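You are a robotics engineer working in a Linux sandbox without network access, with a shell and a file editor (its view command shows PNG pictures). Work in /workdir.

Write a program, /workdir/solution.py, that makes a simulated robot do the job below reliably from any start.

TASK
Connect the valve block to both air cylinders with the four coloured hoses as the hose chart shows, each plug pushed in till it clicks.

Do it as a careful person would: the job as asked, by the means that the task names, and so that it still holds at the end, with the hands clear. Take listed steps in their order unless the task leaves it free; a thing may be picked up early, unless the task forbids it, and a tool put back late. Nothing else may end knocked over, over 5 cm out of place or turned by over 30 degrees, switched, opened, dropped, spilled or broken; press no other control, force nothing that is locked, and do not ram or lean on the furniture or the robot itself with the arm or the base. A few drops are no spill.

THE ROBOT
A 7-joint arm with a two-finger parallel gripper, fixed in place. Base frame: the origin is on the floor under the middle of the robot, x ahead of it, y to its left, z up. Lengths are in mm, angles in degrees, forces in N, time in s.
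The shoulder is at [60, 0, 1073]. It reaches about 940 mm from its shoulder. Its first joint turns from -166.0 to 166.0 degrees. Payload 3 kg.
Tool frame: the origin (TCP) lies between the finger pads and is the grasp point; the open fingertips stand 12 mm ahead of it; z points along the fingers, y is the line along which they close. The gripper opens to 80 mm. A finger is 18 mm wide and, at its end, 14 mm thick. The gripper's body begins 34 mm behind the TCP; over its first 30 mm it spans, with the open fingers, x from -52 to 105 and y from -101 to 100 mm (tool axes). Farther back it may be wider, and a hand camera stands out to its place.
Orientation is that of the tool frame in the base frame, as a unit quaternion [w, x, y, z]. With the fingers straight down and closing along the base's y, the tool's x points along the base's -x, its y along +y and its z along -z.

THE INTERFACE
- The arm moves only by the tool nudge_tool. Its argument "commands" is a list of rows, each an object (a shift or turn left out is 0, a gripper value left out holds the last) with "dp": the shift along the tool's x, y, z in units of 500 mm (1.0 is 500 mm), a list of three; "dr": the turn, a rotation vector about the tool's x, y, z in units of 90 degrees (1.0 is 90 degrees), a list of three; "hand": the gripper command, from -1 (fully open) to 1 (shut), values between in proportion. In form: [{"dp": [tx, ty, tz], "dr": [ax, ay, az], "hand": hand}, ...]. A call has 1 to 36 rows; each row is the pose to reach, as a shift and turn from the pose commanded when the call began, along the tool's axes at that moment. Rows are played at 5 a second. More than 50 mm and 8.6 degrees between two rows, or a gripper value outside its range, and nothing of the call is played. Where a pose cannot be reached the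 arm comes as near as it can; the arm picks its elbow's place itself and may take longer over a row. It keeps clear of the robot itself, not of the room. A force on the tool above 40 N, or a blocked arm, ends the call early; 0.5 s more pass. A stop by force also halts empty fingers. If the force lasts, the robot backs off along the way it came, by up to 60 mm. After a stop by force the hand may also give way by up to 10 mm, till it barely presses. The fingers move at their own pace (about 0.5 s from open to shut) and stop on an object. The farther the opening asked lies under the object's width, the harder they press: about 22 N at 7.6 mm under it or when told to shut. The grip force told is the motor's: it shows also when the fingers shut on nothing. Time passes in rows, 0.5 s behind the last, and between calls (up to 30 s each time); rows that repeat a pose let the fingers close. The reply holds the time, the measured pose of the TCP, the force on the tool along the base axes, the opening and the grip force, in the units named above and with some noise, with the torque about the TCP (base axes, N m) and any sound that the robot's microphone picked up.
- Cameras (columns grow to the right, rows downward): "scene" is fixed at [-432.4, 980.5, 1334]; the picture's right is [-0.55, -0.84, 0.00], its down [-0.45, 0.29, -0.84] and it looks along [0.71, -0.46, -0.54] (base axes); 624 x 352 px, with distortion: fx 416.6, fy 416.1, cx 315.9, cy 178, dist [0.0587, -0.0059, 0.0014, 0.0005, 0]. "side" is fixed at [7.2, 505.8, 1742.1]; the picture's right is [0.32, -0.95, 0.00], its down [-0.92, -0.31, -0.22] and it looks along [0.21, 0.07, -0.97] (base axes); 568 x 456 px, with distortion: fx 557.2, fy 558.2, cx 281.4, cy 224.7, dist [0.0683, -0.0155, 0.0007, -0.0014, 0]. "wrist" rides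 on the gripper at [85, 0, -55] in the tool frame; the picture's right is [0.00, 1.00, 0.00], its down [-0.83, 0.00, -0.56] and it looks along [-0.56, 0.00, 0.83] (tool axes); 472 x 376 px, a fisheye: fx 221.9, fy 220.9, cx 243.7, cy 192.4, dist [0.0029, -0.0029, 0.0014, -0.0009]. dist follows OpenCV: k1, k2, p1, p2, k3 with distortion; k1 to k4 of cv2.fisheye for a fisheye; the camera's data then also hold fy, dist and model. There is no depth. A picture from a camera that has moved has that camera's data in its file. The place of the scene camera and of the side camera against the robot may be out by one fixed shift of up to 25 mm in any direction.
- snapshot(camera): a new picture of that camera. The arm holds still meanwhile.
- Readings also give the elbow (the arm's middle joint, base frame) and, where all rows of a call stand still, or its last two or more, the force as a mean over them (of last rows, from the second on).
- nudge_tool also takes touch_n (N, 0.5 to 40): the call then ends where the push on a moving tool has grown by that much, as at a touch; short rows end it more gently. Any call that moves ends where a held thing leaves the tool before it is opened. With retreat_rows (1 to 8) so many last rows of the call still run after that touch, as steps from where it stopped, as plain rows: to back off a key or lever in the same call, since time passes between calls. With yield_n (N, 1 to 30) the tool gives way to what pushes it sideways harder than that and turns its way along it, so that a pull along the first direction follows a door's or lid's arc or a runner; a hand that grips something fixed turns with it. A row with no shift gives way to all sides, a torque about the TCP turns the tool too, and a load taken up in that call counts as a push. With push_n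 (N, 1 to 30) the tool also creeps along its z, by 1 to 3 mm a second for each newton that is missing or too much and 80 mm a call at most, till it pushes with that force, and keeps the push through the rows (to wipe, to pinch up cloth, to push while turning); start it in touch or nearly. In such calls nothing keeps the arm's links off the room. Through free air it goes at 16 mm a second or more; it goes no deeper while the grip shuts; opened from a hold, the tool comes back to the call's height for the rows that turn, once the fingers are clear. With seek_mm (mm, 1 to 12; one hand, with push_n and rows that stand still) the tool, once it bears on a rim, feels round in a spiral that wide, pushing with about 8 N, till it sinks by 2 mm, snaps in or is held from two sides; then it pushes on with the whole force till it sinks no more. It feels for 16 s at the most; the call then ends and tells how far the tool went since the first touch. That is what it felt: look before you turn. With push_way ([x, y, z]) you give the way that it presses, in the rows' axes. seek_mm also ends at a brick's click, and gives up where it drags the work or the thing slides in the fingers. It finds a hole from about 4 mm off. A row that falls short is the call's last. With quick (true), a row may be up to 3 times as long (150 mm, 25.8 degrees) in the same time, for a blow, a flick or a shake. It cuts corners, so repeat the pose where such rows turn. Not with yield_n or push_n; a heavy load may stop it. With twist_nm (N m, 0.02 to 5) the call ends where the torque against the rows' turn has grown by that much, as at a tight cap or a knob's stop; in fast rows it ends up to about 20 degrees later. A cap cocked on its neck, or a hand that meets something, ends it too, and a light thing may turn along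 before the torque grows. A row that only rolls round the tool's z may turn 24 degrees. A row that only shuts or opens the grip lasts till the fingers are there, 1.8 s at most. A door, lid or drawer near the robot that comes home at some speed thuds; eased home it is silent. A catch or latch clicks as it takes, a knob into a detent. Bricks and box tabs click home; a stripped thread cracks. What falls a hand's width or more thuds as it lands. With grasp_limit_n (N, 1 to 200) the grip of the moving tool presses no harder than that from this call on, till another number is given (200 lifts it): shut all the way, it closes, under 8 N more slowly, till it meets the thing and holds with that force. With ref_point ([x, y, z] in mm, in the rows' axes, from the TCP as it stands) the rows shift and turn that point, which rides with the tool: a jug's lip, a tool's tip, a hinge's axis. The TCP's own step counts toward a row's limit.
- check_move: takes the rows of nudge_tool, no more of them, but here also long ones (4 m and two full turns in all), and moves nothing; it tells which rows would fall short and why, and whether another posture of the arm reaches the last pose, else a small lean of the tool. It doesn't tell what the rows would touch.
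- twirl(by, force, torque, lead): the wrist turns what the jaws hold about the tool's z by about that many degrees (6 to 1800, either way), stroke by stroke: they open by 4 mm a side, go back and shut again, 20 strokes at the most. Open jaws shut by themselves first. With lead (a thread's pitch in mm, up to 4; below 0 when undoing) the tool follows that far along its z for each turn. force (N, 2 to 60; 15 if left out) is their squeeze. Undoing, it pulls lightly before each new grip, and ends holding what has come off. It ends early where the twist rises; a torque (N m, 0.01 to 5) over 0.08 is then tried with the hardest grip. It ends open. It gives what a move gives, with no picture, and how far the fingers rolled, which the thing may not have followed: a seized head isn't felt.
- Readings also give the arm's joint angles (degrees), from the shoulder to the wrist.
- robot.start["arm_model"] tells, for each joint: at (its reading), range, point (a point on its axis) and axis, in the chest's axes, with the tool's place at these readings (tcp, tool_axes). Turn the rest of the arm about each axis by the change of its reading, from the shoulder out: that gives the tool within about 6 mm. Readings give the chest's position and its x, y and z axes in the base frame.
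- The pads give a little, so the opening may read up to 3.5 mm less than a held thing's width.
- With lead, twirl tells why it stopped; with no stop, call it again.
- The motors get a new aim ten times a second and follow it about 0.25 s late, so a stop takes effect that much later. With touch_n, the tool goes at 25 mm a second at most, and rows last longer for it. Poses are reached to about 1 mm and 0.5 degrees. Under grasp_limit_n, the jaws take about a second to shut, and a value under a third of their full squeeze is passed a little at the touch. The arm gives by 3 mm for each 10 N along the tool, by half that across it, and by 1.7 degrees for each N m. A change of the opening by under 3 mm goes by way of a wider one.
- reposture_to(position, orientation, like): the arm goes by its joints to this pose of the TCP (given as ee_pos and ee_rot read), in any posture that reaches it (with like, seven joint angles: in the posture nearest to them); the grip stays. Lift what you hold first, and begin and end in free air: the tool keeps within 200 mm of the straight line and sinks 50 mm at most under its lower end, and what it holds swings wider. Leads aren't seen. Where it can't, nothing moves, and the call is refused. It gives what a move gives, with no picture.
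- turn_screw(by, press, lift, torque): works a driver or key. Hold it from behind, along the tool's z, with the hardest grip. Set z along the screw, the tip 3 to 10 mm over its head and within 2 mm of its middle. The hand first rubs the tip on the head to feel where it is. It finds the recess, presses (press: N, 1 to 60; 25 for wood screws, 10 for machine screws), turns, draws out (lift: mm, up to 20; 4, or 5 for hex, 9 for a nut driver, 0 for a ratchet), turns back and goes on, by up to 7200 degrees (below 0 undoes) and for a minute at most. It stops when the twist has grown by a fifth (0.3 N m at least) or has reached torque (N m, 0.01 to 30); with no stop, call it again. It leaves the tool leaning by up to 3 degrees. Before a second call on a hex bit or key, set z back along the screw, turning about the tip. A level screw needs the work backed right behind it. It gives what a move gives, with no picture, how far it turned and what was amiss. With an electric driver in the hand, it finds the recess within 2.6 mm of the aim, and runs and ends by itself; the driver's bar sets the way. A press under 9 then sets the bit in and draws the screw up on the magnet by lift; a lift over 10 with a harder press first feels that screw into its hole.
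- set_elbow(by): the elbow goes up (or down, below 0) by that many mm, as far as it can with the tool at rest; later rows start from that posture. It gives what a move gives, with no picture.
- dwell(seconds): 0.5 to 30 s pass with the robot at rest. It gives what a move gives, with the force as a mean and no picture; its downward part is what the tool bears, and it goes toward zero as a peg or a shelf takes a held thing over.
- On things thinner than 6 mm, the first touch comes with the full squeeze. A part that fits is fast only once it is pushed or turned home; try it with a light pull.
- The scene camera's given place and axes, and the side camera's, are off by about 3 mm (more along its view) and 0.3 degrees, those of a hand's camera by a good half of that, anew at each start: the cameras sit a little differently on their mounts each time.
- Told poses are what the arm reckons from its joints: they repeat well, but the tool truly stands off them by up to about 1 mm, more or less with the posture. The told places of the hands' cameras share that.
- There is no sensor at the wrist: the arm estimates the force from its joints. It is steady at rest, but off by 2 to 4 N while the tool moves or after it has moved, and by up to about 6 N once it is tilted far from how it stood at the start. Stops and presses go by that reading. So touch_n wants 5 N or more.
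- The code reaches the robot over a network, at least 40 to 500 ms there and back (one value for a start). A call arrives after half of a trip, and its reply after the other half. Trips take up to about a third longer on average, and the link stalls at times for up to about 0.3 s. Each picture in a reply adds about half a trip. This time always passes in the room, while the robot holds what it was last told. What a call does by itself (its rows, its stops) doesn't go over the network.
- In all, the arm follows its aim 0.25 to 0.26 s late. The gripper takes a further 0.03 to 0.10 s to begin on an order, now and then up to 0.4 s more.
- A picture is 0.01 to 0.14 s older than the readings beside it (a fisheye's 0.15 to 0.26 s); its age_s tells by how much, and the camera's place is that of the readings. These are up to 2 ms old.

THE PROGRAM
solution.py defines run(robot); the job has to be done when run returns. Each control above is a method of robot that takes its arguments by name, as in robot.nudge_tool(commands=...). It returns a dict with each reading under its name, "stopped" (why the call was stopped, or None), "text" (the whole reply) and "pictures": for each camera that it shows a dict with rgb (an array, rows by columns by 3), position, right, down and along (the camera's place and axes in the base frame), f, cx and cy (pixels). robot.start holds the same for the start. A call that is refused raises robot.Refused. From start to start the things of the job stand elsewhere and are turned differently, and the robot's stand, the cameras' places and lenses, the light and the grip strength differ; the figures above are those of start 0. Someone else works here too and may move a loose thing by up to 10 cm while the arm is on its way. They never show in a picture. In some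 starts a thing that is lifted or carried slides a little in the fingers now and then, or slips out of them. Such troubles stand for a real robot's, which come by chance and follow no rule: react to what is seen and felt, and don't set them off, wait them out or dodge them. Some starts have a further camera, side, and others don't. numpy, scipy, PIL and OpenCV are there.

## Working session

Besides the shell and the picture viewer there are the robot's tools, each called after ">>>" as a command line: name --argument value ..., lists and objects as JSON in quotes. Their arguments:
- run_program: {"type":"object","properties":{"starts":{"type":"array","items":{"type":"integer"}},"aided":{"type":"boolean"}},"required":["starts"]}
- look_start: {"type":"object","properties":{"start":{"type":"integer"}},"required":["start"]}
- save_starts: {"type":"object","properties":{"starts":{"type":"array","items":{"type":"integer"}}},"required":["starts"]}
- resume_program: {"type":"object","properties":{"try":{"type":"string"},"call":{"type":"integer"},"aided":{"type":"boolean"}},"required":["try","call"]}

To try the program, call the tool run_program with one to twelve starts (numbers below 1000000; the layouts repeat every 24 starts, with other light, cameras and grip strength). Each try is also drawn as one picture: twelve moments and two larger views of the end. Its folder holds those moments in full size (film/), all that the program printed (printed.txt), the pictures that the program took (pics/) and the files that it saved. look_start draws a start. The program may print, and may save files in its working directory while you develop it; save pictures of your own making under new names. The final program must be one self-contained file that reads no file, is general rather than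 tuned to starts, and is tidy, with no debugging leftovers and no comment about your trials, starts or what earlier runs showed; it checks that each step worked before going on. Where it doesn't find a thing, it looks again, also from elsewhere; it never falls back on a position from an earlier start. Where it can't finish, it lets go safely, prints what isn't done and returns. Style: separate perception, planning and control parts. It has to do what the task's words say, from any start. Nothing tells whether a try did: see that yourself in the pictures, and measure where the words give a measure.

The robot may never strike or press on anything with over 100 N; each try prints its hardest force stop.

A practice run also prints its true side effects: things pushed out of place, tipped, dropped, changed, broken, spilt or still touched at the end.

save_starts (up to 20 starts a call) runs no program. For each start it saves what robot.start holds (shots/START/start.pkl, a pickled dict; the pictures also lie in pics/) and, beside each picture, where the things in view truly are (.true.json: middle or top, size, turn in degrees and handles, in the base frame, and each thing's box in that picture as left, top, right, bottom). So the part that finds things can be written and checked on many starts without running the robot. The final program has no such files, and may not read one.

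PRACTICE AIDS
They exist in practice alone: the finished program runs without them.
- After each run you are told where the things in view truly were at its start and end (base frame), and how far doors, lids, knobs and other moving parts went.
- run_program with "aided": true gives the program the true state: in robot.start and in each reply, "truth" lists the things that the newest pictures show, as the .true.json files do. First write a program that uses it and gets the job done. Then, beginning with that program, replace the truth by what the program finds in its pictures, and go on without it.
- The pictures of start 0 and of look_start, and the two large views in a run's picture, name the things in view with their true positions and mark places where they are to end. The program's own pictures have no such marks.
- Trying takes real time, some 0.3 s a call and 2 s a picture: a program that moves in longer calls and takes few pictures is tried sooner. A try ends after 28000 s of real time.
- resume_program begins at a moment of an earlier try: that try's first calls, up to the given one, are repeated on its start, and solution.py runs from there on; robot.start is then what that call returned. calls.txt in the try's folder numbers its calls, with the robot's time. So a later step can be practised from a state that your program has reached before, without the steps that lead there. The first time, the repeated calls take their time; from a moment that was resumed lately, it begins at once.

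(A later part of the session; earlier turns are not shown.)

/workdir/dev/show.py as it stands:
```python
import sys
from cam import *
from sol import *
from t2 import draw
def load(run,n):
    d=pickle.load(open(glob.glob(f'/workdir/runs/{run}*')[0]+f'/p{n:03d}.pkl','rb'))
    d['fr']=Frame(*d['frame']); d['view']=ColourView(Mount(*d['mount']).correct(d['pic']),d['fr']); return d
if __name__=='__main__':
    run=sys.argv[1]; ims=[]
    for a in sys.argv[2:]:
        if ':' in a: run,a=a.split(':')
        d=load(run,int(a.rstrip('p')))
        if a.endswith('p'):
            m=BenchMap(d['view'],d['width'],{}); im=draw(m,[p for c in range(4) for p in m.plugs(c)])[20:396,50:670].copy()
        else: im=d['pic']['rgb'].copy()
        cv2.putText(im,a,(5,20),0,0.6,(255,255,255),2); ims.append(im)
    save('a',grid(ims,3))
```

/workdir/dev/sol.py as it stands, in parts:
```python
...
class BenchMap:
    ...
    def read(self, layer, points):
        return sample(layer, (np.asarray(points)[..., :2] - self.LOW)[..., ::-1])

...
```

View /workdir/v/a.png

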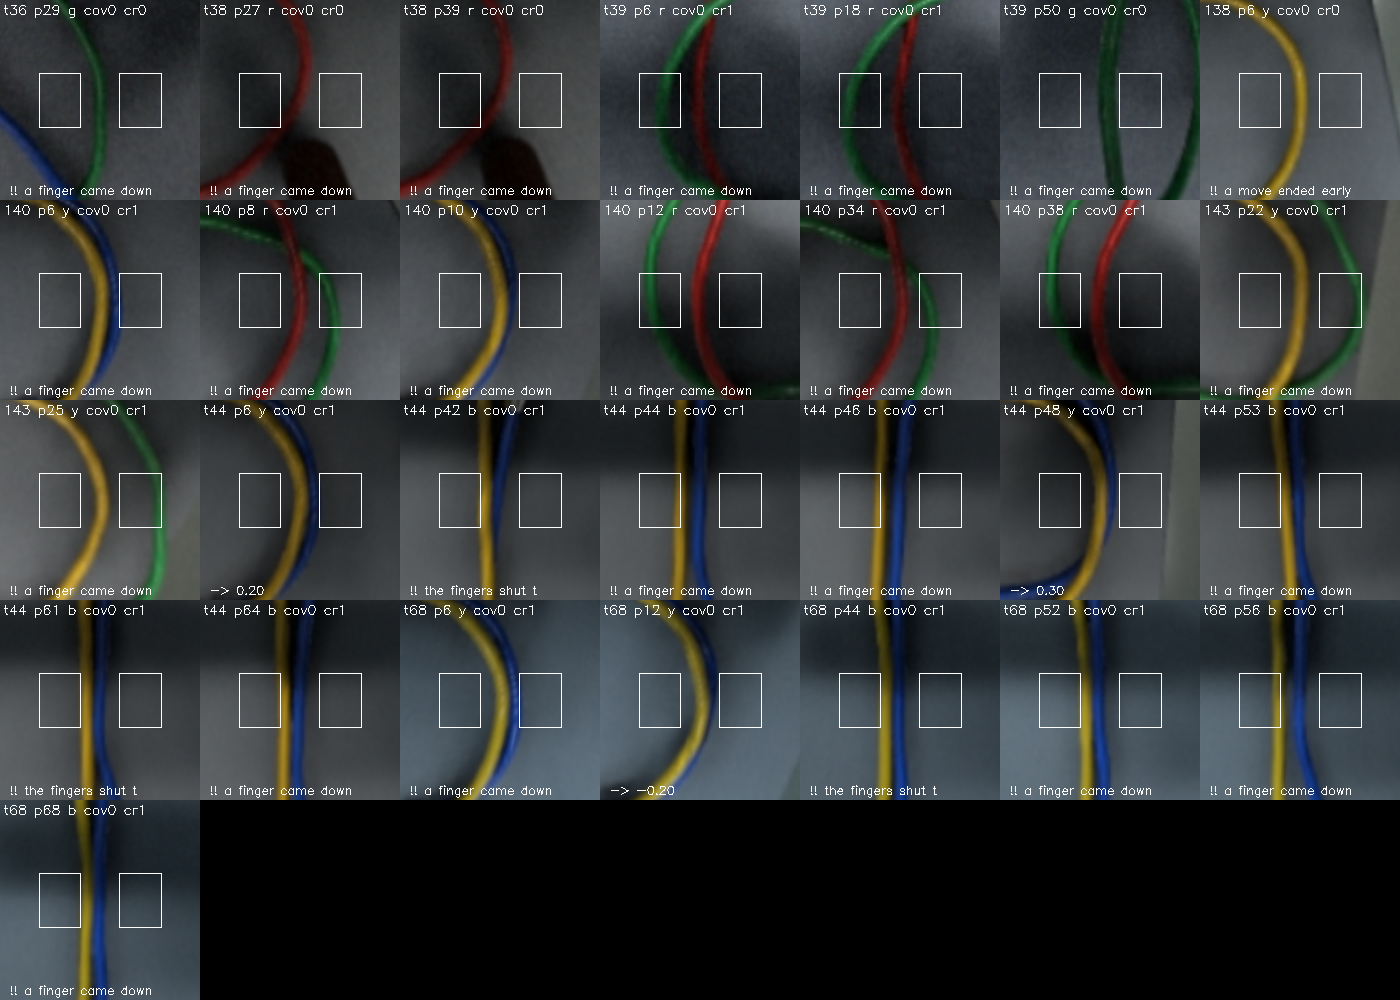

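>>> run_program --starts '[140,68,111,135,188,143]'

```text
start 140: the program ran to its end; ended at 389 s after 238 calls; force stops 0; side effects: none; picture: runs/036_start140/film.png
truly, at the start (base frame, mm): red air hose middle [197.0, 479.0, 745.0]; red plug middle [208.0, 600.0, 746.0], turned -19.0 degrees; red plug middle [283.0, 568.0, 746.0], turned -29.0 degrees; green air hose middle [197.0, 484.0, 744.0]; green plug middle [254.0, 592.0, 746.0], turned -47.0 degrees; green plug middle [318.0, 526.0, 746.0], turned -53.0 degrees; blue air hose middle [310.0, 373.0, 744.0]; blue plug middle [349.0, 484.0, 746.0], turned -45.0 degrees; blue plug middle [428.0, 434.0, 746.0], turned -48.0 degrees; yellow air hose middle [317.0, 368.0, 745.0]; yellow plug middle [389.0, 463.0, 746.0], turned -60.0 degrees; yellow plug middle [443.0, 395.0, 746.0], turned -59.0 degrees
truly, at the end (base frame, mm): red air hose middle [383.0, 395.0, 758.0]; red plug middle [385.0, 542.0, 776.0], turned -45.0 degrees; red plug middle [531.0, 397.0, 776.0], turned -45.0 degrees; green air hose middle [362.0, 404.0, 759.0]; green plug middle [412.0, 516.0, 776.0], turned -45.0 degrees; green plug middle [474.0, 453.0, 776.0], turned -45.0 degrees; blue air hose middle [222.0, 544.0, 759.0]; blue plug middle [269.0, 659.0, 776.0], turned -46.0 degrees; blue plug middle [331.0, 596.0, 777.0], turned -45.0 degrees; yellow air hose middle [210.0, 568.0, 758.0]; yellow plug middle [212.0, 715.0, 776.0], turned -45.0 degrees; yellow plug middle [358.0, 569.0, 776.0], turned -45.0 degrees; hose chart middle [508.0, 752.0, 873.0], turned -56.0 degrees
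All four hoses are connected.

start 68: the program ran to its end; ended at 534 s after 286 calls; force stops 0; side effects: none; picture: runs/036_start68/film.png
truly, at the start (base frame, mm): red air hose middle [197.0, 478.0, 745.0]; red plug middle [209.0, 600.0, 746.0], turned -19.0 degrees; red plug middle [283.0, 568.0, 746.0], turned -29.0 degrees; green air hose middle [197.0, 484.0, 744.0]; green plug middle [254.0, 591.0, 746.0], turned -47.0 degrees; green plug middle [318.0, 525.0, 746.0], turned -53.0 degrees; blue air hose middle [311.0, 373.0, 744.0]; blue plug middle [349.0, 484.0, 746.0], turned -45.0 degrees; blue plug middle [428.0, 434.0, 746.0], turned -48.0 degrees; yellow air hose middle [318.0, 368.0, 745.0]; yellow plug middle [389.0, 463.0, 746.0], turned -60.0 degrees; yellow plug middle [443.0, 395.0, 746.0], turned -59.0 degrees; hose chart middle [508.0, 752.0, 873.0], turned -56.0 degrees
truly, at the end (base frame, mm): red air hose middle [384.0, 394.0, 758.0]; red plug middle [385.0, 542.0, 776.0], turned -45.0 degrees; red plug middle [531.0, 397.0, 776.0], turned -45.0 degrees; green air hose middle [362.0, 405.0, 761.0]; green plug middle [474.0, 453.0, 776.0], turned 135.0 degrees; green plug middle [412.0, 516.0, 776.0], turned 135.0 degrees; blue air hose middle [222.0, 544.0, 759.0]; blue plug middle [269.0, 658.0, 776.0], turned -46.0 degrees; blue plug middle [331.0, 596.0, 776.0], turned -45.0 degrees; yellow air hose middle [211.0, 568.0, 758.0]; yellow plug middle [213.0, 715.0, 776.0], turned -45.0 degrees; yellow plug middle [358.0, 569.0, 776.0], turned -45.0 degrees; hose chart middle [508.0, 752.0, 873.0], turned -56.0 degrees
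All four hoses are connected.

start 111: the program ran to its end; ended at 490 s after 252 calls; force stops 0; side effects: none; picture: runs/036_start111/film.png
truly, at the start (base frame, mm): red air hose middle [143.0, 587.0, 743.0]; red plug middle [149.0, 712.0, 746.0], turned -24.0 degrees; red plug middle [226.0, 678.0, 747.0], turned -22.0 degrees; green air hose middle [158.0, 571.0, 745.0]; green plug middle [271.0, 637.0, 746.0], turned -75.0 degrees; green plug middle [276.0, 525.0, 746.0], turned -92.0 degrees; blue air hose middle [345.0, 437.0, 743.0]; blue plug middle [371.0, 558.0, 746.0], turned -32.0 degrees; blue plug middle [442.0, 514.0, 746.0], turned -32.0 degrees; yellow air hose middle [338.0, 330.0, 744.0]; yellow plug middle [433.0, 409.0, 746.0], turned -65.0 degrees; yellow plug middle [460.0, 332.0, 746.0], turned -71.0 degrees
truly, at the end (base frame, mm): red air hose middle [417.0, 430.0, 761.0]; red plug middle [421.0, 578.0, 776.0], turned -45.0 degrees; red plug middle [566.0, 432.0, 776.0], turned -45.0 degrees; green air hose middle [397.0, 440.0, 758.0]; green plug middle [448.0, 551.0, 776.0], turned -45.0 degrees; green plug middle [510.0, 489.0, 776.0], turned -45.0 degrees; blue air hose middle [255.0, 582.0, 757.0]; blue plug middle [305.0, 694.0, 776.0], turned -45.0 degrees; blue plug middle [367.0, 631.0, 776.0], turned -45.0 degrees; yellow air hose middle [246.0, 602.0, 761.0]; yellow plug middle [248.0, 750.0, 776.0], turned -45.0 degrees; yellow plug middle [394.0, 605.0, 776.0], turned -45.0 degrees; hose chart middle [531.0, 806.0, 873.0], turned -61.0 degrees
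All four hoses are connected.

start 135: the program ran to its end; ended at 520 s after 298 calls; force stops 0; side effects: none; picture: runs/036_start135/film.png
truly, at the start (base frame, mm): red air hose middle [143.0, 587.0, 743.0]; red plug middle [148.0, 712.0, 746.0], turned -24.0 degrees; red plug middle [225.0, 678.0, 747.0], turned -22.0 degrees; green air hose middle [158.0, 571.0, 745.0]; green plug middle [270.0, 637.0, 746.0], turned -75.0 degrees; green plug middle [276.0, 525.0, 746.0], turned -92.0 degrees; blue air hose middle [344.0, 438.0, 743.0]; blue plug middle [370.0, 559.0, 746.0], turned -32.0 degrees; blue plug middle [441.0, 514.0, 746.0], turned -32.0 degrees; yellow air hose middle [338.0, 330.0, 744.0]; yellow plug middle [433.0, 409.0, 746.0], turned -65.0 degrees; yellow plug middle [460.0, 332.0, 746.0], turned -71.0 degrees
truly, at the end (base frame, mm): red air hose middle [418.0, 430.0, 761.0]; red plug middle [420.0, 578.0, 776.0], turned -45.0 degrees; red plug middle [566.0, 432.0, 776.0], turned -45.0 degrees; green air hose middle [398.0, 439.0, 758.0]; green plug middle [447.0, 551.0, 776.0], turned -45.0 degrees; green plug middle [510.0, 489.0, 776.0], turned -45.0 degrees; blue air hose middle [252.0, 585.0, 758.0]; blue plug middle [304.0, 694.0, 776.0], turned -45.0 degrees; blue plug middle [367.0, 632.0, 776.0], turned -46.0 degrees; yellow air hose middle [247.0, 601.0, 764.0]; yellow plug middle [393.0, 605.0, 776.0], turned 135.0 degrees; yellow plug middle [248.0, 750.0, 776.0], turned 135.0 degrees; hose chart middle [531.0, 806.0, 873.0], turned -61.0 degrees
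All four hoses are connected.

start 188: the program ran to its end; ended at 447 s after 238 calls; force stops 0; side effects: none; picture: runs/036_start188/film.png
truly, at the start (base frame, mm): red air hose middle [197.0, 478.0, 745.0]; red plug middle [209.0, 600.0, 746.0], turned -19.0 degrees; red plug middle [283.0, 568.0, 746.0], turned -29.0 degrees; green air hose middle [197.0, 484.0, 744.0]; green plug middle [254.0, 591.0, 746.0], turned -47.0 degrees; green plug middle [318.0, 525.0, 746.0], turned -53.0 degrees; blue air hose middle [311.0, 373.0, 744.0]; blue plug middle [349.0, 484.0, 746.0], turned -45.0 degrees; blue plug middle [428.0, 434.0, 746.0], turned -48.0 degrees; yellow air hose middle [318.0, 368.0, 745.0]; yellow plug middle [389.0, 463.0, 746.0], turned -60.0 degrees; yellow plug middle [443.0, 395.0, 746.0], turned -59.0 degrees
truly, at the end (base frame, mm): red air hose middle [383.0, 395.0, 758.0]; red plug middle [385.0, 542.0, 776.0], turned -45.0 degrees; red plug middle [531.0, 397.0, 776.0], turned -45.0 degrees; green air hose middle [362.0, 404.0, 759.0]; green plug middle [412.0, 516.0, 776.0], turned -45.0 degrees; green plug middle [474.0, 453.0, 776.0], turned -45.0 degrees; blue air hose middle [222.0, 544.0, 759.0]; blue plug middle [269.0, 658.0, 776.0], turned -46.0 degrees; blue plug middle [332.0, 596.0, 776.0], turned -45.0 degrees; yellow air hose middle [210.0, 568.0, 757.0]; yellow plug middle [213.0, 715.0, 776.0], turned -45.0 degrees; yellow plug middle [358.0, 569.0, 776.0], turned -45.0 degrees; hose chart middle [508.0, 752.0, 873.0], turned -56.0 degrees
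All four hoses are connected.

start 143: the program ran to its end; ended at 734 s after 425 calls; force stops 0; side effects: none; picture: runs/036_start143/film.png
truly, at the start (base frame, mm): red air hose middle [52.0, 652.0, 743.0]; red plug middle [155.0, 721.0, 746.0], turned -76.0 degrees; red plug middle [175.0, 639.0, 746.0], turned -76.0 degrees; green air hose middle [158.0, 493.0, 743.0]; green plug middle [230.0, 593.0, 746.0], turned -56.0 degrees; green plug middle [277.0, 523.0, 746.0], turned -56.0 degrees; blue air hose middle [257.0, 427.0, 743.0]; blue plug middle [350.0, 508.0, 746.0], turned -69.0 degrees; blue plug middle [380.0, 430.0, 746.0], turned -69.0 degrees; yellow air hose middle [357.0, 258.0, 743.0]; yellow plug middle [411.0, 369.0, 746.0], turned -46.0 degrees; yellow plug middle [470.0, 308.0, 746.0], turned -46.0 degrees
truly, at the end (base frame, mm): red air hose middle [383.0, 395.0, 757.0]; red plug middle [385.0, 542.0, 776.0], turned -45.0 degrees; red plug middle [531.0, 397.0, 776.0], turned -45.0 degrees; green air hose middle [358.0, 409.0, 758.0]; green plug middle [412.0, 516.0, 776.0], turned -45.0 degrees; green plug middle [474.0, 453.0, 776.0], turned -45.0 degrees; blue air hose middle [221.0, 545.0, 758.0]; blue plug middle [269.0, 658.0, 776.0], turned -45.0 degrees; blue plug middle [331.0, 596.0, 776.0], turned -45.0 degrees; yellow air hose middle [210.0, 568.0, 758.0]; yellow plug middle [212.0, 715.0, 776.0], turned -45.0 degrees; yellow plug middle [358.0, 569.0, 776.0], turned -45.0 degrees; hose chart middle [589.0, 659.0, 873.0], turned -50.0 degrees
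Trying again: the plug didn't go into C.
Trying again: a finger came down on something.
All four hoses are connected.
```

```bash
cd /workdir; cp -r src src_v4; dev/brief.sh 036
```

```text
== 036_start111
rig [415.0, 600.1, 740.0] 45.14 mount [0.6, 0.0, 1.7] [ 0.08 -
 [repos] | p5 0in Bhold208@-242,-64/-98c18 to-53,35/-90 | p7 0in blue[-102,76]/-9 h51.4 h51.0 IN | p11 1in blue[-75,22]/-2 h50.5 h51.0 IN | p15 2in Yhold196@-318,-103/-123c17 to-53,-25/-90 [repos] | p17 2in Ghold228@-271,186/-79c47 to-53,-120/-90 | p19 2in green[-74,-123]/-12 h50.2 h50.9 IN | p23 3in green[-128,-202]/-41 h50.7 h51.1 IN | p27 4in Rhold196@-313,219/-102c16 to-53,-230/-90 [repos] | p29 4in red[-85,-193]/-6 h50.7 h51.4 IN | p33 5in red[-83,-261]/-47 h51.1 h50.5 IN | p37 6in Yhold196@-272,-28/-87c13 to-53,230/-90 | p39 6in yellow[-82,224]/19 h51.2 h52.1 IN | p43 7in yellow[-82,261]/46 h51.4 h51.0 IN | p47 8in inspect 0.3/0.93 1.4/0.98 1.5/0.98 -0.2/0.94 -0.2/0.94 -0.2/0.93 0.1/0.94 -0.3/0.94
== 036_start135
rig [416.3, 599.7, 739.8] 44.83 mount [0.6, 1.5, 0.7] [ 0.1  -
 [repos] | p5 0in Bhold208@-241,-65/-98c18 to-53,35/-90 | p7 0in blue[-101,82]/-4 h49.3 h48.3 IN | p11 1in blue[-73,10]/-11 h48.9 h49.4 IN | p15 2in Yhold196@-296,-84/42c15 to-53,-25/-90 [repos] | p17 2in Ghold228@-269,182/-80c47 to-53,-165/-90 | p19 2in green[-71,-150]/-8 h48.7 h48.1 IN | p23 3in green[-131,-243]/-47 h49.2 h48.2 IN | p27 4in Rhold196@-305,196/-94c14 to-53,-230/-90 [repos] | p29 4in red[-84,-186]/-3 h48.1 h48.4 IN | p33 5in red[-87,-258]/-53 h49.8 h47.6 IN | p37 6in Yhold196@-271,-25/-88c13 to-53,230/-90 | p40 6in Yhold196@-271,229/-86c12 to-53,245/-90 | p42 6in Yhold196@-270,244/-90c13 to-68,235/-90 | p44 6in yellow[-104,201]/11 h48.9 h49.0 IN | p48 7in yellow[-87,242]/36 Yhold-22@-87,242/36c4 to-130,225/0 | p50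 7in yellow[-97,226]/31 h49.7 h48.4 IN | p54 8in inspect -0.1/0.95 1.1/0.97 1.6/0.96 0.3/0.94 0.2/0.93 0.9/0.91 1.7/0.92 0.2/0.94
== 036_start140
rig [379.9, 565.3, 739.9] 45.01 mount [0.4, 1.7, -2.5] [ 0.08 
 [repos] | p5 0in Yhold196@-263,-86/-103c35 to-53,240/-90 [repos] | p7 0in yellow[-85,202]/2 h49.5 h49.8 IN | p11 1in yellow[-81,269]/48 h51.5 h50.9 IN [repos] | p15 2in Rhold172@-264,64/-104c44 to-53,-215/-90 [repos] | p17 2in red[-118,-158]/-4 h50.1 h50.0 IN | p21 3in red[-73,-222]/-33 h51.5 h50.4 IN | p25 4in Ghold196@-281,111/-116c14 to-68,-125/-90 [repos] | p27 4in green[-94,-82]/-2 h49.5 h50.0 IN | p31 5in green[-99,-166]/-2 h50.1 h49.1 IN | p35 6in Bhold196@-232,-71/-109c14 to-54,130/-70 | p37 6in blue[-64,92]/20 h51.9 h51.3 IN | p41 7in blue[-97,162]/18 h49.3 h50.2 IN | p45 8in inspect -0.4/0.94 1.2/0.98 1.1/0.98 -0.4/0.94 0.7/0.94 0.6/0.93 1.2/0.93 0.4/0.94
== 036_start143
rig [379.6, 564.7, 739.7] 44.85 mount [0.5, 1.6, 1.7] [ 0.14 -
 [repos] | p6 0in Rhold196@-238,329/-122c14 to-54,-185/-110 [repos] | p8 0in Yhold196@-311,-200/-88c15 to-53,220/-90 [repos] | p10 0in yellow[-78,194]/4 h49.6 h48.7 IN | p14 1in yellow[-84,256]/46 h49.9 h49.6 IN | p19 2in Rhold196@-264,-94/-122c14 to-53,-190/-90 [repos] | p22 2in red[-80,-227]/0 h49.3 h48.9 IN | p27 3in red[-83,-140]/6 h50.2 h48.5 MISS h49.0 MISS h48.7 MISS to-130,-150/0 !! the plug didn't go into C [repos] | p34 3in red[-92,-145]/12 h49.5 h48.9 IN | p39 4in Ghold196@-285,118/-91c13 to-53,-105/-90 [repos] | p42 4in green[-76,-77]/-2 !! a finger came down on something | p45 4in Bhold196@-256,21/-115c14 to-54,130/-70 [repos] | p47 4in Bhold196@-260,56/-66c11 to-54,125/-70 | p49 4in Bhold196@-260,52/-69c12 to-54,119/-110 | p51 4in blue[-88,103]/-14 h48.8 h49.0 IN | p55 5in blue[-65,158]/-3 h48.8 h48.8 IN [repos]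 | p59 6in Ghold196@-275,-100/-88c13 to-54,-104/-70 | p61 6in Ghold196@-260,-179/-65c11 to-54,-114/-70 [repos] | p63 6in Ghold196@-260,-186/-62c11 to-54,-120/-110 [repos] | p65 6in green[-74,-91]/-31 Ghold196@-261,-44/-112c14 to-54,-114/-70 | p68 6in green[-91,-99]/9 h50.7 h50.6 IN | p72 7in green[-68,-156]/15 h49.2 h48.8 IN | p76 8in inspect -0.4/0.93 1.1/0.97 1.1/0.97 -0.2/0.93 0.7/0.93 1.0/0.93 1.1/0.92 0.9/0.93
== 036_start188
rig [381.1, 564.7, 739.8] 44.72 mount [0.4, 0.5, 1.0] [ 0.14 -
 [repos] | p5 0in Yhold196@-261,-85/-102c35 to-53,240/-90 [repos] | p7 0in yellow[-82,222]/8 h50.8 h50.2 IN | p11 1in yellow[-85,269]/50 h51.5 h50.2 IN | p15 2in Rhold172@-264,64/-104c44 to-53,-215/-90 | p17 2in red[-118,-157]/-1 h50.4 h49.7 IN | p21 3in red[-72,-221]/-34 h51.2 h49.8 IN | p25 4in Ghold196@-279,108/-112c14 to-68,-120/-90 [repos] | p27 4in green[-94,-75]/2 h51.2 h50.9 IN | p31 5in green[-94,-160]/1 h49.4 h49.2 IN | p35 6in Bhold196@-250,-82/-94c13 to-54,125/-70 | p37 6in blue[-69,95]/24 h51.1 h51.8 IN | p41 7in blue[-91,144]/9 h50.3 h49.7 IN | p45 8in inspect -0.9/0.94 0.6/0.99 1.0/0.98 -0.7/0.95 0.6/0.94 0.9/0.93 0.8/0.93 0.7/0.94
== 036_start68
rig [380.9, 563.3, 739.9] 45.10 mount [-0.9, 1.6, 1.5] [0.07 0
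 [repos] | p5 0in Yhold196@-261,-85/-103c35 to-53,240/-90 [repos] | p7 0in yellow[-84,225]/11 h49.5 h49.6 IN | p11 1in yellow[-83,267]/49 h48.9 h48.5 IN | p15 2in Rhold172@-264,65/-104c44 to-53,-215/-90 [repos] | p17 2in red[-116,-163]/-2 h48.3 h48.6 IN | p21 3in red[-75,-237]/-38 h49.8 h49.6 IN | p26 4in Bhold196@-263,-124/-63c11 to-68,115/-90 | p28 4in Ghold208@-260,118/44c20 to-54,-114/-70 | p30 4in Bhold196@-286,106/-83c12 to-54,125/-70 | p32 4in blue[-72,94]/26 h51.3 h50.8 IN | p36 5in blue[-94,156]/15 h48.9 h49.9 IN | p40 6in Ghold196@-271,-177/-84c12 to-54,-120/-110 [repos] | p42 6in Ghold196@-259,-44/-113c14 to-54,-109/-70 [repos] | p44 6in green[-94,-89]/9 h49.3 h49.9 IN | p48 7in green[-67,-155]/6 h49.5 h48.9 IN | p52 8in inspect 0.6/0.93 2.4/0.98 1.9/0.98 0.4/0.94 0.1/0.92 1.0/0.92 1.1/0.92 -0.1/0.93
```

View /workdir/runs/036_start68/film.png

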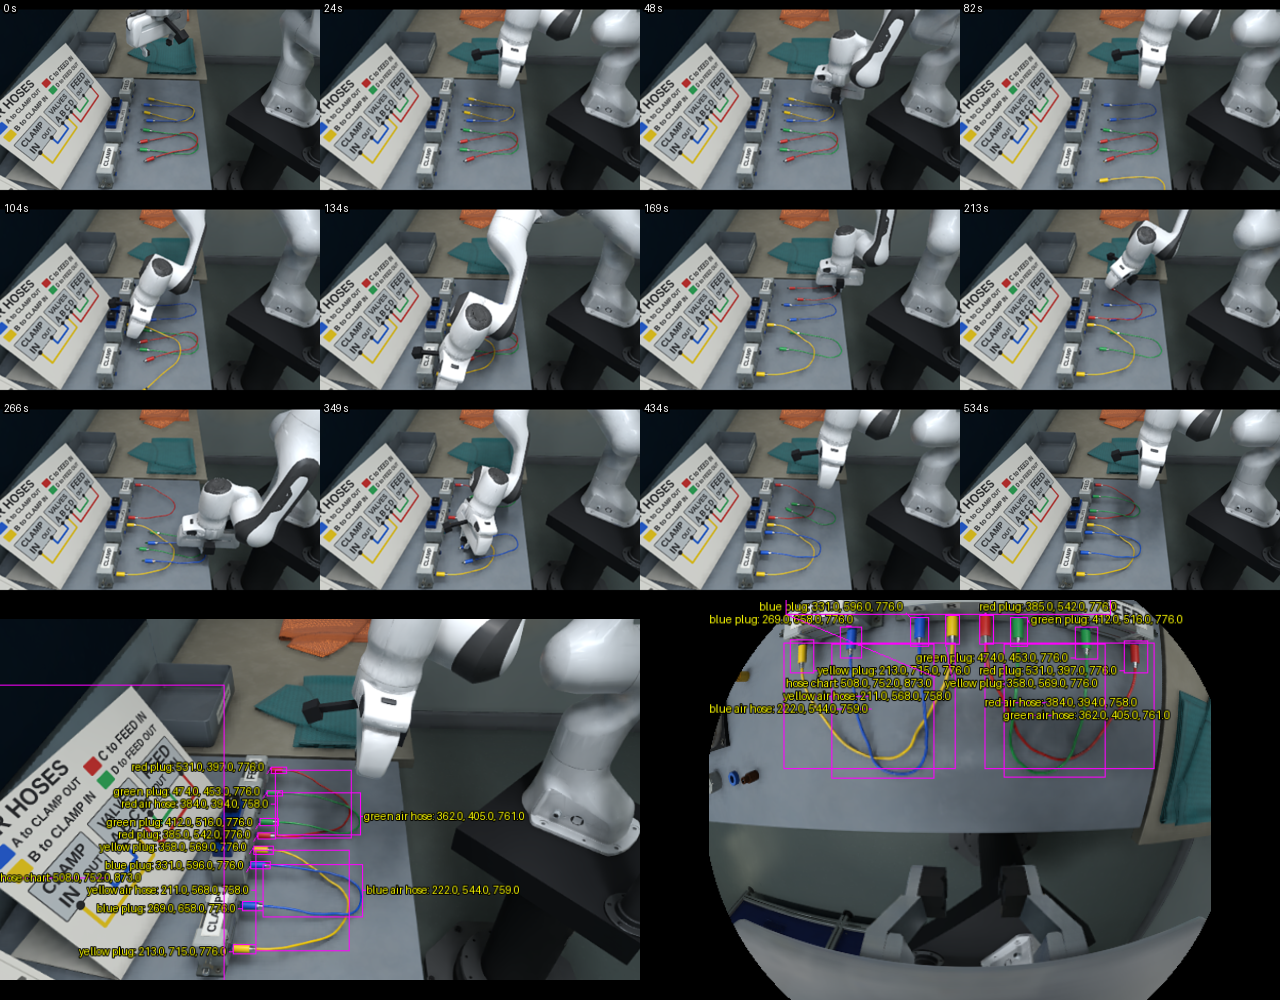

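```bash
cd /workdir; awk '/pic 28$/,/pic 34$/' runs/036_start143/log.txt | cut -c1-170; awk '/pic 42$/,/pic 45$/' runs/036_start143/log.txt | cut -c1-170; cd dev; python3 show.py 036_start143 27 29 30 31 32 33 42 44
```

```text
  #143 pic 28
look_at([red[-82.9, -140.3]/7/f0.95]) -> [_ red[-83.1, -140.3]/6/f0.99]
  #145 t259 nudge 4 P[-86.8, -141.5, 46.3]/6/25 F[1, 1, -1] w21.8 q[-120, -33, 160, 136, -48, -18, -136]  
  #146 t260 nudge 3 P[-86.8, -141.0, 31.9]/6/25 F[0, 1, 0] w21.8 q[-118, -36, 158, 135, -47, -20, -136]  
  #147 t263 nudge 8 P[-85.8, -140.2, 16.5]/5/25 F[-1, 0, 1] w21.8 q[-116, -39, 156, 134, -45, -22, -136]  
  #148 t264 nudge 3 P[-85.8, -140.2, 16.5]/5/25 F[0, 0, 0] w11.9 q[-116, -39, 156, 134, -45, -22, -136]  
take([P[-86.5, -140.7, 16.1]/6/25 22.00 13.00]) -> 0.39
  #149 pic 29
look_in_hand([0 9.99]) -> [_ red[-84.2, -138.9]/5/f0.86 -50.20]
  #150 t267 nudge 12 P[-69.3, -19.1, 45.3]/-0/25 F[0, 0, -1] w11.9 q[-100, -36, 154, 128, -49, -10, -113]  
  #151 pic 30
look_in_hand([0 9.99]) -> [_ red[-66.5, -18.2]/-0/f0.83 -48.59]
aim([_ red[-66.5, -18.2]/-0/f0.83 4]) -> P[-26.8, -19.6, 46.0]/0/25
  #152 t269 nudge 4 P[-34.5, -18.9, 45.8]/0/25 F[0, 1, -1] w11.9 q[-108, -37, 164, 125, -30, -6, -133]  
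  #153 t271 nudge 18 P[-31.4, -21.1, 45.3]/0/25 F[0, 2, -1] w11.9 q[-108, -37, 164, 124, -30, -5, -134]  
push_in([P[-26.8, -19.6, 46.0]/0/25]) -> False
  #154 t272 nudge 5 P[-69.1, -19.2, 46.1]/-0/25 F[1, 1, -2] w11.9 q[-100, -35, 157, 131, -30, -10, -130]  
  #155 pic 31
look_in_hand([0 9.99]) -> [_ red[-66.1, -18.3]/-0/f0.82 -49.02]
aim([_ red[-66.1, -18.3]/-0/f0.82 4]) -> P[-27.0, -19.9, 46.0]/0/25
  #156 t274 nudge 4 P[-35.2, -20.9, 47.5]/0/25 F[0, 0, 0] w11.9 q[-107, -37, 164, 126, -25, -6, -138]  
  #157 t276 nudge 18 P[-29.3, -21.5, 47.4]/0/25 F[-2, 1, 0] w11.9 q[-107, -37, 163, 124, -28, -5, -135]  
push_in([P[-27.0, -19.9, 48.5]/0/25]) -> False
  #158 t278 nudge 5 P[-68.5, -19.5, 46.3]/0/25 F[1, 0, 0] w11.9 q[-100, -35, 158, 132, -28, -10, -132]  
  #159 pic 32
look_in_hand([0 9.99]) -> [_ red[-65.9, -18.6]/0/f0.82 -48.75]
aim([_ red[-65.9, -18.6]/0/f0.82 4]) -> P[-26.6, -19.8, 46.0]/0/25
  #160 t280 nudge 4 P[-34.7, -22.2, 42.6]/-1/25 F[-1, 1, -1] w11.9 q[-108, -37, 164, 125, -29, -6, -133]  
  #161 t281 nudge 18 P[-33.8, -21.8, 42.3]/-0/25 F[-1, 1, 0] w11.9 q[-107, -38, 163, 125, -29, -6, -133]  
push_in([P[-26.6, -19.8, 43.5]/0/25]) -> False
  #162 t282 nudge 5 P[-68.8, -19.1, 46.3]/-0/25 F[0, 1, -2] w11.9 q[-101, -35, 158, 131, -30, -10, -131]  
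spot_for([0 4 red[-83.1, -140.3]/6/f0.99]) -> [-100.0, -150.0, 6.5]
carry to P[-130.0, -150.0, 90.0]/0/25 P[-100.0, -150.0, 16.1]/0/25
  #163 t286 nudge 15 P[-99.4, -150.1, 30.3]/0/25 F[0, -1, -1] w11.9 q[-114, -35, 156, 139, -36, -21, -139]  
  #164 t288 nudge 5 P[-99.6, -150.0, 17.2]/-0/25 F[0, -1, 0] w11.9 q[-114, -38, 155, 138, -35, -23, -139]  
  #165 t289 nudge 3 P[-99.7, -150.1, 17.2]/-0/25 F[0, -1, 0] w22.0 q[-114, -38, 155, 138, -35, -23, -139]  
  #166 t291 nudge 4 P[-99.8, -149.8, 119.8]/-0/25 F[-1, 0, -1] w22.0 q[-99, -30, 133, 126, -105, -23, -70]  
put_aside([red[-83.1, -140.3]/6/f0.99 4]) -> None
connect([red[-83.1, -140.3]/6/f0.99 P[-86.5, -140.7, 16.1]/6/25 4]) !! the plug didn't go into C
  #167 t293 nudge 3 P[-99.8, -149.7, 119.9]/-0/25 F[0, 1, -1] w23.8 q[-98, -30, 133, 126, -105, -23, -70]  
  #168 t294 nudge 1 P[-99.8, -149.7, 120.0]/-0/25 F[0, 1, -1] w23.8 q[-98, -30, 133, 126, -105, -23, -70]  
  #169 t295 nudge 6 P[-161.2, -52.8, 201.2]/0/17 F[1, 1, 0] w23.8 q[-83, -19, 139, 117, -164, -33, 1]  
  #170 t299 repos 0 P[-192.3, -0.2, 243.4]/-0/12 F[0, 1, 0] w23.8 q[-39, 35, 107, 144, -55, 49, -118]  
  #171 pic 33
  #173 t303 nudge 6 P[-188.0, 190.5, 174.3]/-0/15 F[0, 1, 0] w23.8 q[23, 30, 64, 126, -59, 43, -97]  
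  #174 pic 34
  #214 pic 42
survey([]) -> seated 0:2/0.88 3:1/0.86 4:1/0.85 7:0/0.86 loose g-76,-78/-1/0.91 g-90,-168/-4/0.89 b-97,-94/-24/0.91 b-62,-19/-24/0.85
  #216 t378 nudge 9 P[-134.0, -75.9, 79.3]/-2/25 F[0, -1, -2] w21.8 q[2, 30, 46, 137, -106, 20, -82]  
  #217 pic 43
look_at([green[-75.8, -77.8]/-1/f0.91]) -> [_ green[-76.1, -77.8]/-2/f0.98]
  #219 t381 nudge 5 P[-74.6, -77.9, 45.8]/-2/25 F[-1, 1, 0] w21.8 q[7, 41, 41, 125, -104, 23, -88]  
  #220 t382 nudge 3 P[-74.3, -77.6, 32.4]/-2/25 F[-1, 1, 0] w21.8 q[8, 43, 40, 124, -107, 24, -86]  
  #221 t384 nudge 9 P[-74.8, -77.9, 22.3]/-2/25 F[1, 1, 3] w21.8 q[9, 45, 40, 123, -108, 24, -86]  stopped in row 8: the force on the tool changed by as much a
  #222 t385 nudge 1 P[-74.7, -78.4, 23.2]/-2/25 F[1, 0, 2] w21.8 q[8, 45, 40, 123, -107, 24, -86]  
take([P[-74.6, -77.8, 16.1]/-2/25 22.00 13.00]) !! a finger came down on something
connect([green[-76.1, -77.8]/-2/f0.98 P[-74.6, -77.8, 16.1]/-2/25 5]) !! a finger came down on something
  #223 t387 nudge 3 P[-74.8, -78.4, 23.3]/-2/25 F[1, -1, 2] w23.8 q[8, 45, 40, 123, -107, 24, -87]  
  #224 t389 nudge 5 P[-75.5, -78.1, 120.1]/-2/24 F[-1, -1, -1] w23.8 q[2, 29, 47, 131, -85, 20, -102]  
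  #225 t390 nudge 6 P[-192.4, 0.6, 242.1]/0/12 F[-1, 1, 0] w23.8 q[-46, 26, 112, 146, -45, 42, -125]  
  #226 pic 44
  #228 t394 nudge 6 P[-186.6, 189.7, 174.6]/-1/15 F[0, 0, -2] w23.8 q[30, 24, 56, 127, -52, 38, -101]  
  #229 pic 45
```

View /workdir/v/a.png

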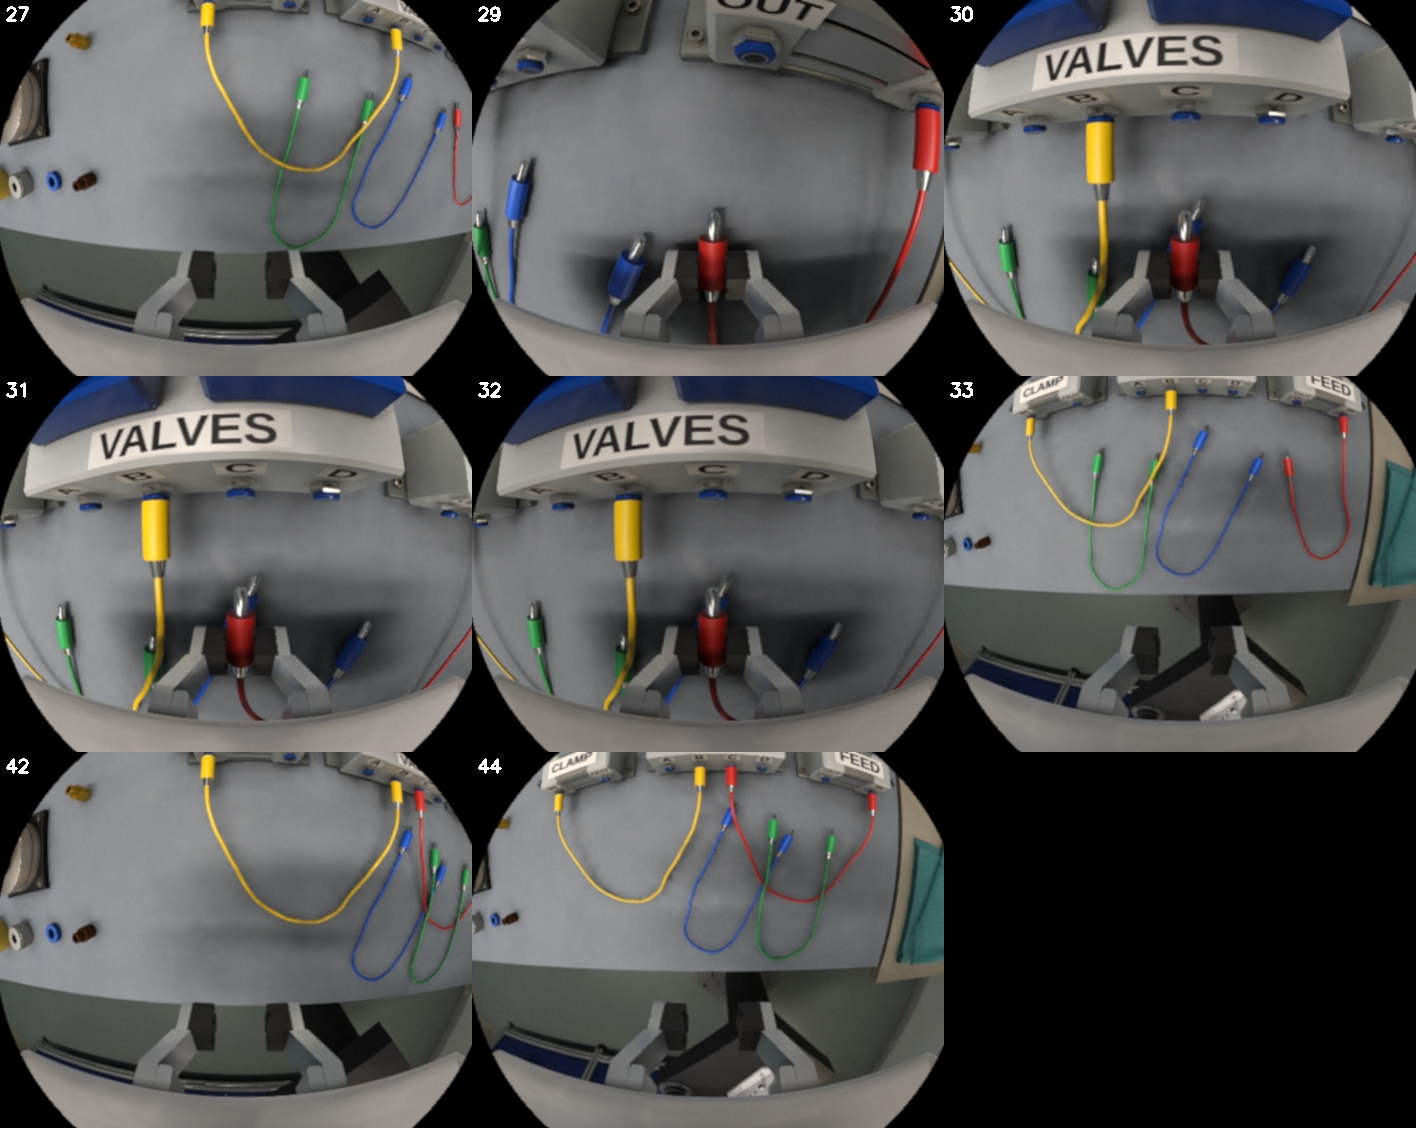

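```bash
cd /workdir; awk '/pic 19$/,/pic 28$/' runs/036_start143/log.txt | grep -E "nudge|repos|check" | cut -c1-150
```

```text
  #100 t184 nudge 16 P[-259.8, -76.9, 123.7]/-115/1 F[1, 0, -2] w12.8 q[-19, -21, 88, 157, 43, 31, -79]  
  #101 t185 nudge 2 P[-264.4, -93.7, 120.3]/-122/0 F[1, 0, -1] w12.8 q[-20, -21, 87, 159, 45, 30, -76]  
  #102 t186 nudge 3 P[-265.4, -94.6, 75.2]/-122/-0 F[2, -1, 0] w12.8 q[-48, -19, 117, 157, 52, 22, -82]  
  #104 t188 nudge 3 P[-262.2, -95.0, 42.9]/-122/-0 F[1, 0, 0] w12.8 q[-60, -25, 131, 154, 65, 21, -92]  
  #105 t189 nudge 3 P[-262.5, -95.2, 28.7]/-123/0 F[2, 0, -1] w12.8 q[-63, -28, 135, 152, 69, 21, -95]  
  #106 t191 nudge 8 P[-262.2, -95.3, 12.8]/-122/0 F[1, 0, -2] w12.8 q[-66, -31, 138, 150, 74, 21, -99]  
  #107 t193 nudge 3 P[-262.4, -95.3, 12.8]/-122/-0 F[0, -1, -2] w2.6 q[-66, -31, 139, 150, 76, 20, -100]  
  #108 t201 nudge 36 P[-194.0, -189.8, 102.1]/-90/0 F[1, 0, 0] w2.6 q[-16, 14, 54, 149, -29, 25, -72]  
  #109 t203 nudge 6 P[-271.2, -189.4, 27.0]/-90/0 F[0, 0, -2] w2.6 q[2, 20, 28, 156, -59, 11, -49]  
  #110 t204 nudge 5 P[-270.5, -190.2, 13.8]/-90/-0 F[1, 0, -2] w2.6 q[6, 23, 22, 154, -66, 9, -43]  
  #111 t206 nudge 3 P[-270.3, -190.2, 13.9]/-90/0 F[0, 0, -2] w18.6 q[5, 23, 23, 154, -64, 10, -44]  
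  #112 t208 nudge 4 P[-270.5, -190.3, 120.3]/-90/-0 F[0, 0, -2] w18.6 q[-20, -13, 70, 163, 30, 24, -114]  
  #113 t211 nudge 14 P[-191.4, -0.2, 243.2]/-0/12 F[0, 0, -1] w23.8 q[12, -19, 57, 148, 20, 33, -171]  
  #114 t215 repos 0 P[-191.2, -0.0, 243.7]/-0/12 F[1, 0, -2] w23.8 q[-39, 34, 107, 144, -54, 48, -118]  
  #117 t218 nudge 6 P[-190.0, 189.8, 175.3]/0/15 F[0, 0, -2] w23.8 q[23, 30, 65, 127, -58, 42, -98]  
  #120 t223 nudge 12 P[-136.2, -230.5, 77.7]/2/25 F[0, 0, 1] w21.5 q[-19, 32, 44, 136, -109, 9, -104]  
  #123 t226 nudge 4 P[-82.9, -226.4, 45.6]/0/25 F[0, 2, 0] w21.5 q[-13, 43, 41, 126, -106, 15, -107]  
  #124 t227 nudge 3 P[-83.6, -227.9, 31.9]/0/25 F[1, 0, 0] w21.5 q[-12, 45, 41, 125, -110, 15, -104]  
  #125 t229 nudge 8 P[-83.6, -227.6, 16.7]/0/25 F[0, 1, 0] w21.5 q[-12, 47, 40, 124, -113, 17, -102]  
  #126 t230 nudge 1 P[-83.1, -227.5, 15.8]/1/25 F[0, 1, 0] w21.5 q[-12, 48, 40, 124, -114, 16, -102]  
  #127 t231 nudge 3 P[-83.1, -228.0, 15.8]/1/25 F[1, 1, 0] w11.9 q[-12, 48, 40, 124, -113, 16, -102]  
  #129 t234 nudge 8 P[-69.1, -224.2, 45.6]/-0/25 F[1, 2, 1] w11.9 q[-10, 43, 40, 124, -103, 15, -108]  
  #131 t236 nudge 4 P[-34.8, -225.0, 45.0]/0/25 F[0, 1, -1] w11.9 q[-8, 47, 40, 119, -97, 16, -115]  
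  #132 t240 nudge 18 P[-17.1, -225.6, 45.0]/0/25 F[0, 1, -3] w11.9 q[-6, 48, 40, 116, -93, 17, -119] snap stopped in row 18: the force on the tool cha
  #133 t241 nudge 2 P[-17.1, -225.6, 45.0]/0/25 F[0, 1, -2] w11.9 q[-6, 48, 40, 116, -93, 17, -119]  
  #134 t242 nudge 3 P[-16.3, -225.3, 46.0]/0/25 F[1, 1, -1] w23.8 q[-6, 48, 40, 116, -92, 17, -119]  
  #135 t244 nudge 5 P[-42.5, -225.4, 119.0]/0/25 F[0, 2, 0] w23.8 q[-15, 36, 48, 127, -80, 16, -128]  
  #136 t246 nudge 8 P[-192.0, -0.9, 243.5]/-0/12 F[0, 0, -1] w23.8 q[-47, 25, 113, 146, -44, 41, -125]  
  #139 t250 nudge 6 P[-187.9, 190.3, 175.2]/0/15 F[1, -2, 1] w23.8 q[-39, -22, 126, 131, 17, 26, -148]  
  #142 t256 nudge 10 P[-139.1, -146.5, 79.8]/7/25 F[0, 0, 1] w21.8 q[-114, -24, 153, 148, -46, -21, -142]  
```

```bash
cd /workdir; python3 - <<'P'
import glob,re
import numpy as np
rows=[]
for run in sorted(glob.glob('runs/02[5-9]*')+glob.glob('runs/036*')):
    L=open(run+'/log.txt').read().split('\n'); q=None; sq=None
    for i,l in enumerate(L):
        if m:=re.search(r' q(\[.*?\])',l): q=eval(m[1])
        if l.startswith('survey'): sq=q
        if l.startswith('push_in'): rows.append((run[5:],sq,q,'True' in l))
print(len(rows))
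bad=[r for r in rows if r[2][1]<12 or abs(r[2][5])<10 or not r[3]]
for r in bad: print(r)
easy=lambda a: a[1] > 12 and 40 < a[2] < 125 and abs(a[4]) < 80 and a[5] > 15
print(sum(not easy(r[1]) for r in rows))
P
```

```text
Traceback (most recent call last):
  File "<stdin>", line 5, in <module>
FileNotFoundError: [Errno 2] No such file or directory: 'runs/026_start36/log.txt'
```

```bash
cd /workdir; cat > dev/post.py <<'P'
import glob,re,sys
rows=[]
for run in sorted(sum((glob.glob(f'/workdir/runs/{a}*/log.txt') for a in sys.argv[1:]),[])):
    L=open(run).read().split('\n'); q=None; sq=None
    for i,l in enumerate(L):
        if m:=re.search(r' q(\[.*?\])',l): q=eval(m[1])
        if l.startswith('survey'): sq=q
        if l.startswith('push_in'): rows.append((run[15:-8],sq,q,'True' in l))
print(len(rows))
bad=[r for r in rows if r[2][1]<12 or abs(r[2][5])<10 or not r[3]]
for r in bad: print(r)
easy=lambda a: a[1] > 12 and 40 < a[2] < 125 and abs(a[4]) < 80 and a[5] > 15
print(sum(not easy(r[1]) for r in rows))
P
python3 dev/post.py 025 027 028 029 036
```

```text
304
('25_start26', [-2, 30, 88, 130, -51, 50, -107], [40, 60, 45, 95, -87, 43, -93], False)
('25_start26', [-2, 30, 88, 130, -51, 50, -107], [40, 59, 44, 95, -86, 42, -94], False)
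('25_start26', [-2, 30, 88, 130, -51, 50, -107], [41, 58, 44, 96, -86, 42, -92], False)
('25_start36', [-15, 27, 96, 136, -49, 47, -112], [35, 56, 44, 101, -88, 39, -93], False)
('25_start36', [-15, 27, 96, 136, -49, 47, -112], [36, 55, 43, 101, -88, 38, -93], False)
('25_start36', [-15, 27, 96, 136, -49, 47, -112], [36, 55, 42, 102, -88, 38, -92], False)
('25_start36', [-22, 14, 101, 138, -32, 39, -123], [40, 52, 37, 101, -83, 35, -94], False)
('25_start36', [-22, 14, 101, 138, -32, 39, -123], [40, 52, 37, 101, -82, 34, -94], False)
('25_start36', [-22, 14, 101, 138, -32, 39, -123], [41, 52, 36, 102, -83, 34, -93], False)
('25_start36', [-14, 33, 96, 135, -54, 52, -109], [33, 57, 46, 101, -90, 41, -93], False)
('25_start36', [-14, 33, 96, 135, -54, 52, -109], [34, 57, 46, 101, -89, 40, -93], False)
('25_start36', [-14, 33, 96, 135, -54, 52, -109], [34, 56, 45, 102, -89, 40, -92], False)
('25_start38', [-39, 18, 112, 143, -37, 39, -125], [-70, -59, 148, 88, 20, 22, -146], True)
('25_start38', [-46, 14, 119, 143, -31, 37, -129], [-93, -42, 161, 117, 3, 1, -153], True)
('27_start139', [-18, 21, 97, 137, -42, 44, -117], [24, 49, 40, 110, -91, 29, -96], False)
('27_start139', [-18, 21, 97, 137, -42, 44, -117], [25, 48, 39, 111, -90, 29, -95], False)
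('27_start139', [-18, 21, 97, 137, -42, 44, -117], [25, 48, 38, 112, -91, 28, -93], False)
('29_start116', [-45, 27, 112, 145, -46, 43, -124], [-97, -41, 163, 120, 18, -1, -171], True)
('29_start116', [-43, -21, 130, 131, 12, 26, -145], [-73, -54, 151, 97, 20, 16, -151], True)
('36_start143', [-39, -22, 126, 131, 17, 26, -148], [-108, -37, 164, 124, -30, -5, -134], False)
('36_start143', [-39, -22, 126, 131, 17, 26, -148], [-107, -37, 163, 124, -28, -5, -135], False)
('36_start143', [-39, -22, 126, 131, 17, 26, -148], [-107, -38, 163, 125, -29, -6, -133], False)
('36_start143', [-49, 23, 115, 146, -41, 40, -128], [-81, -48, 155, 108, 18, 8, -157], True)
5
```

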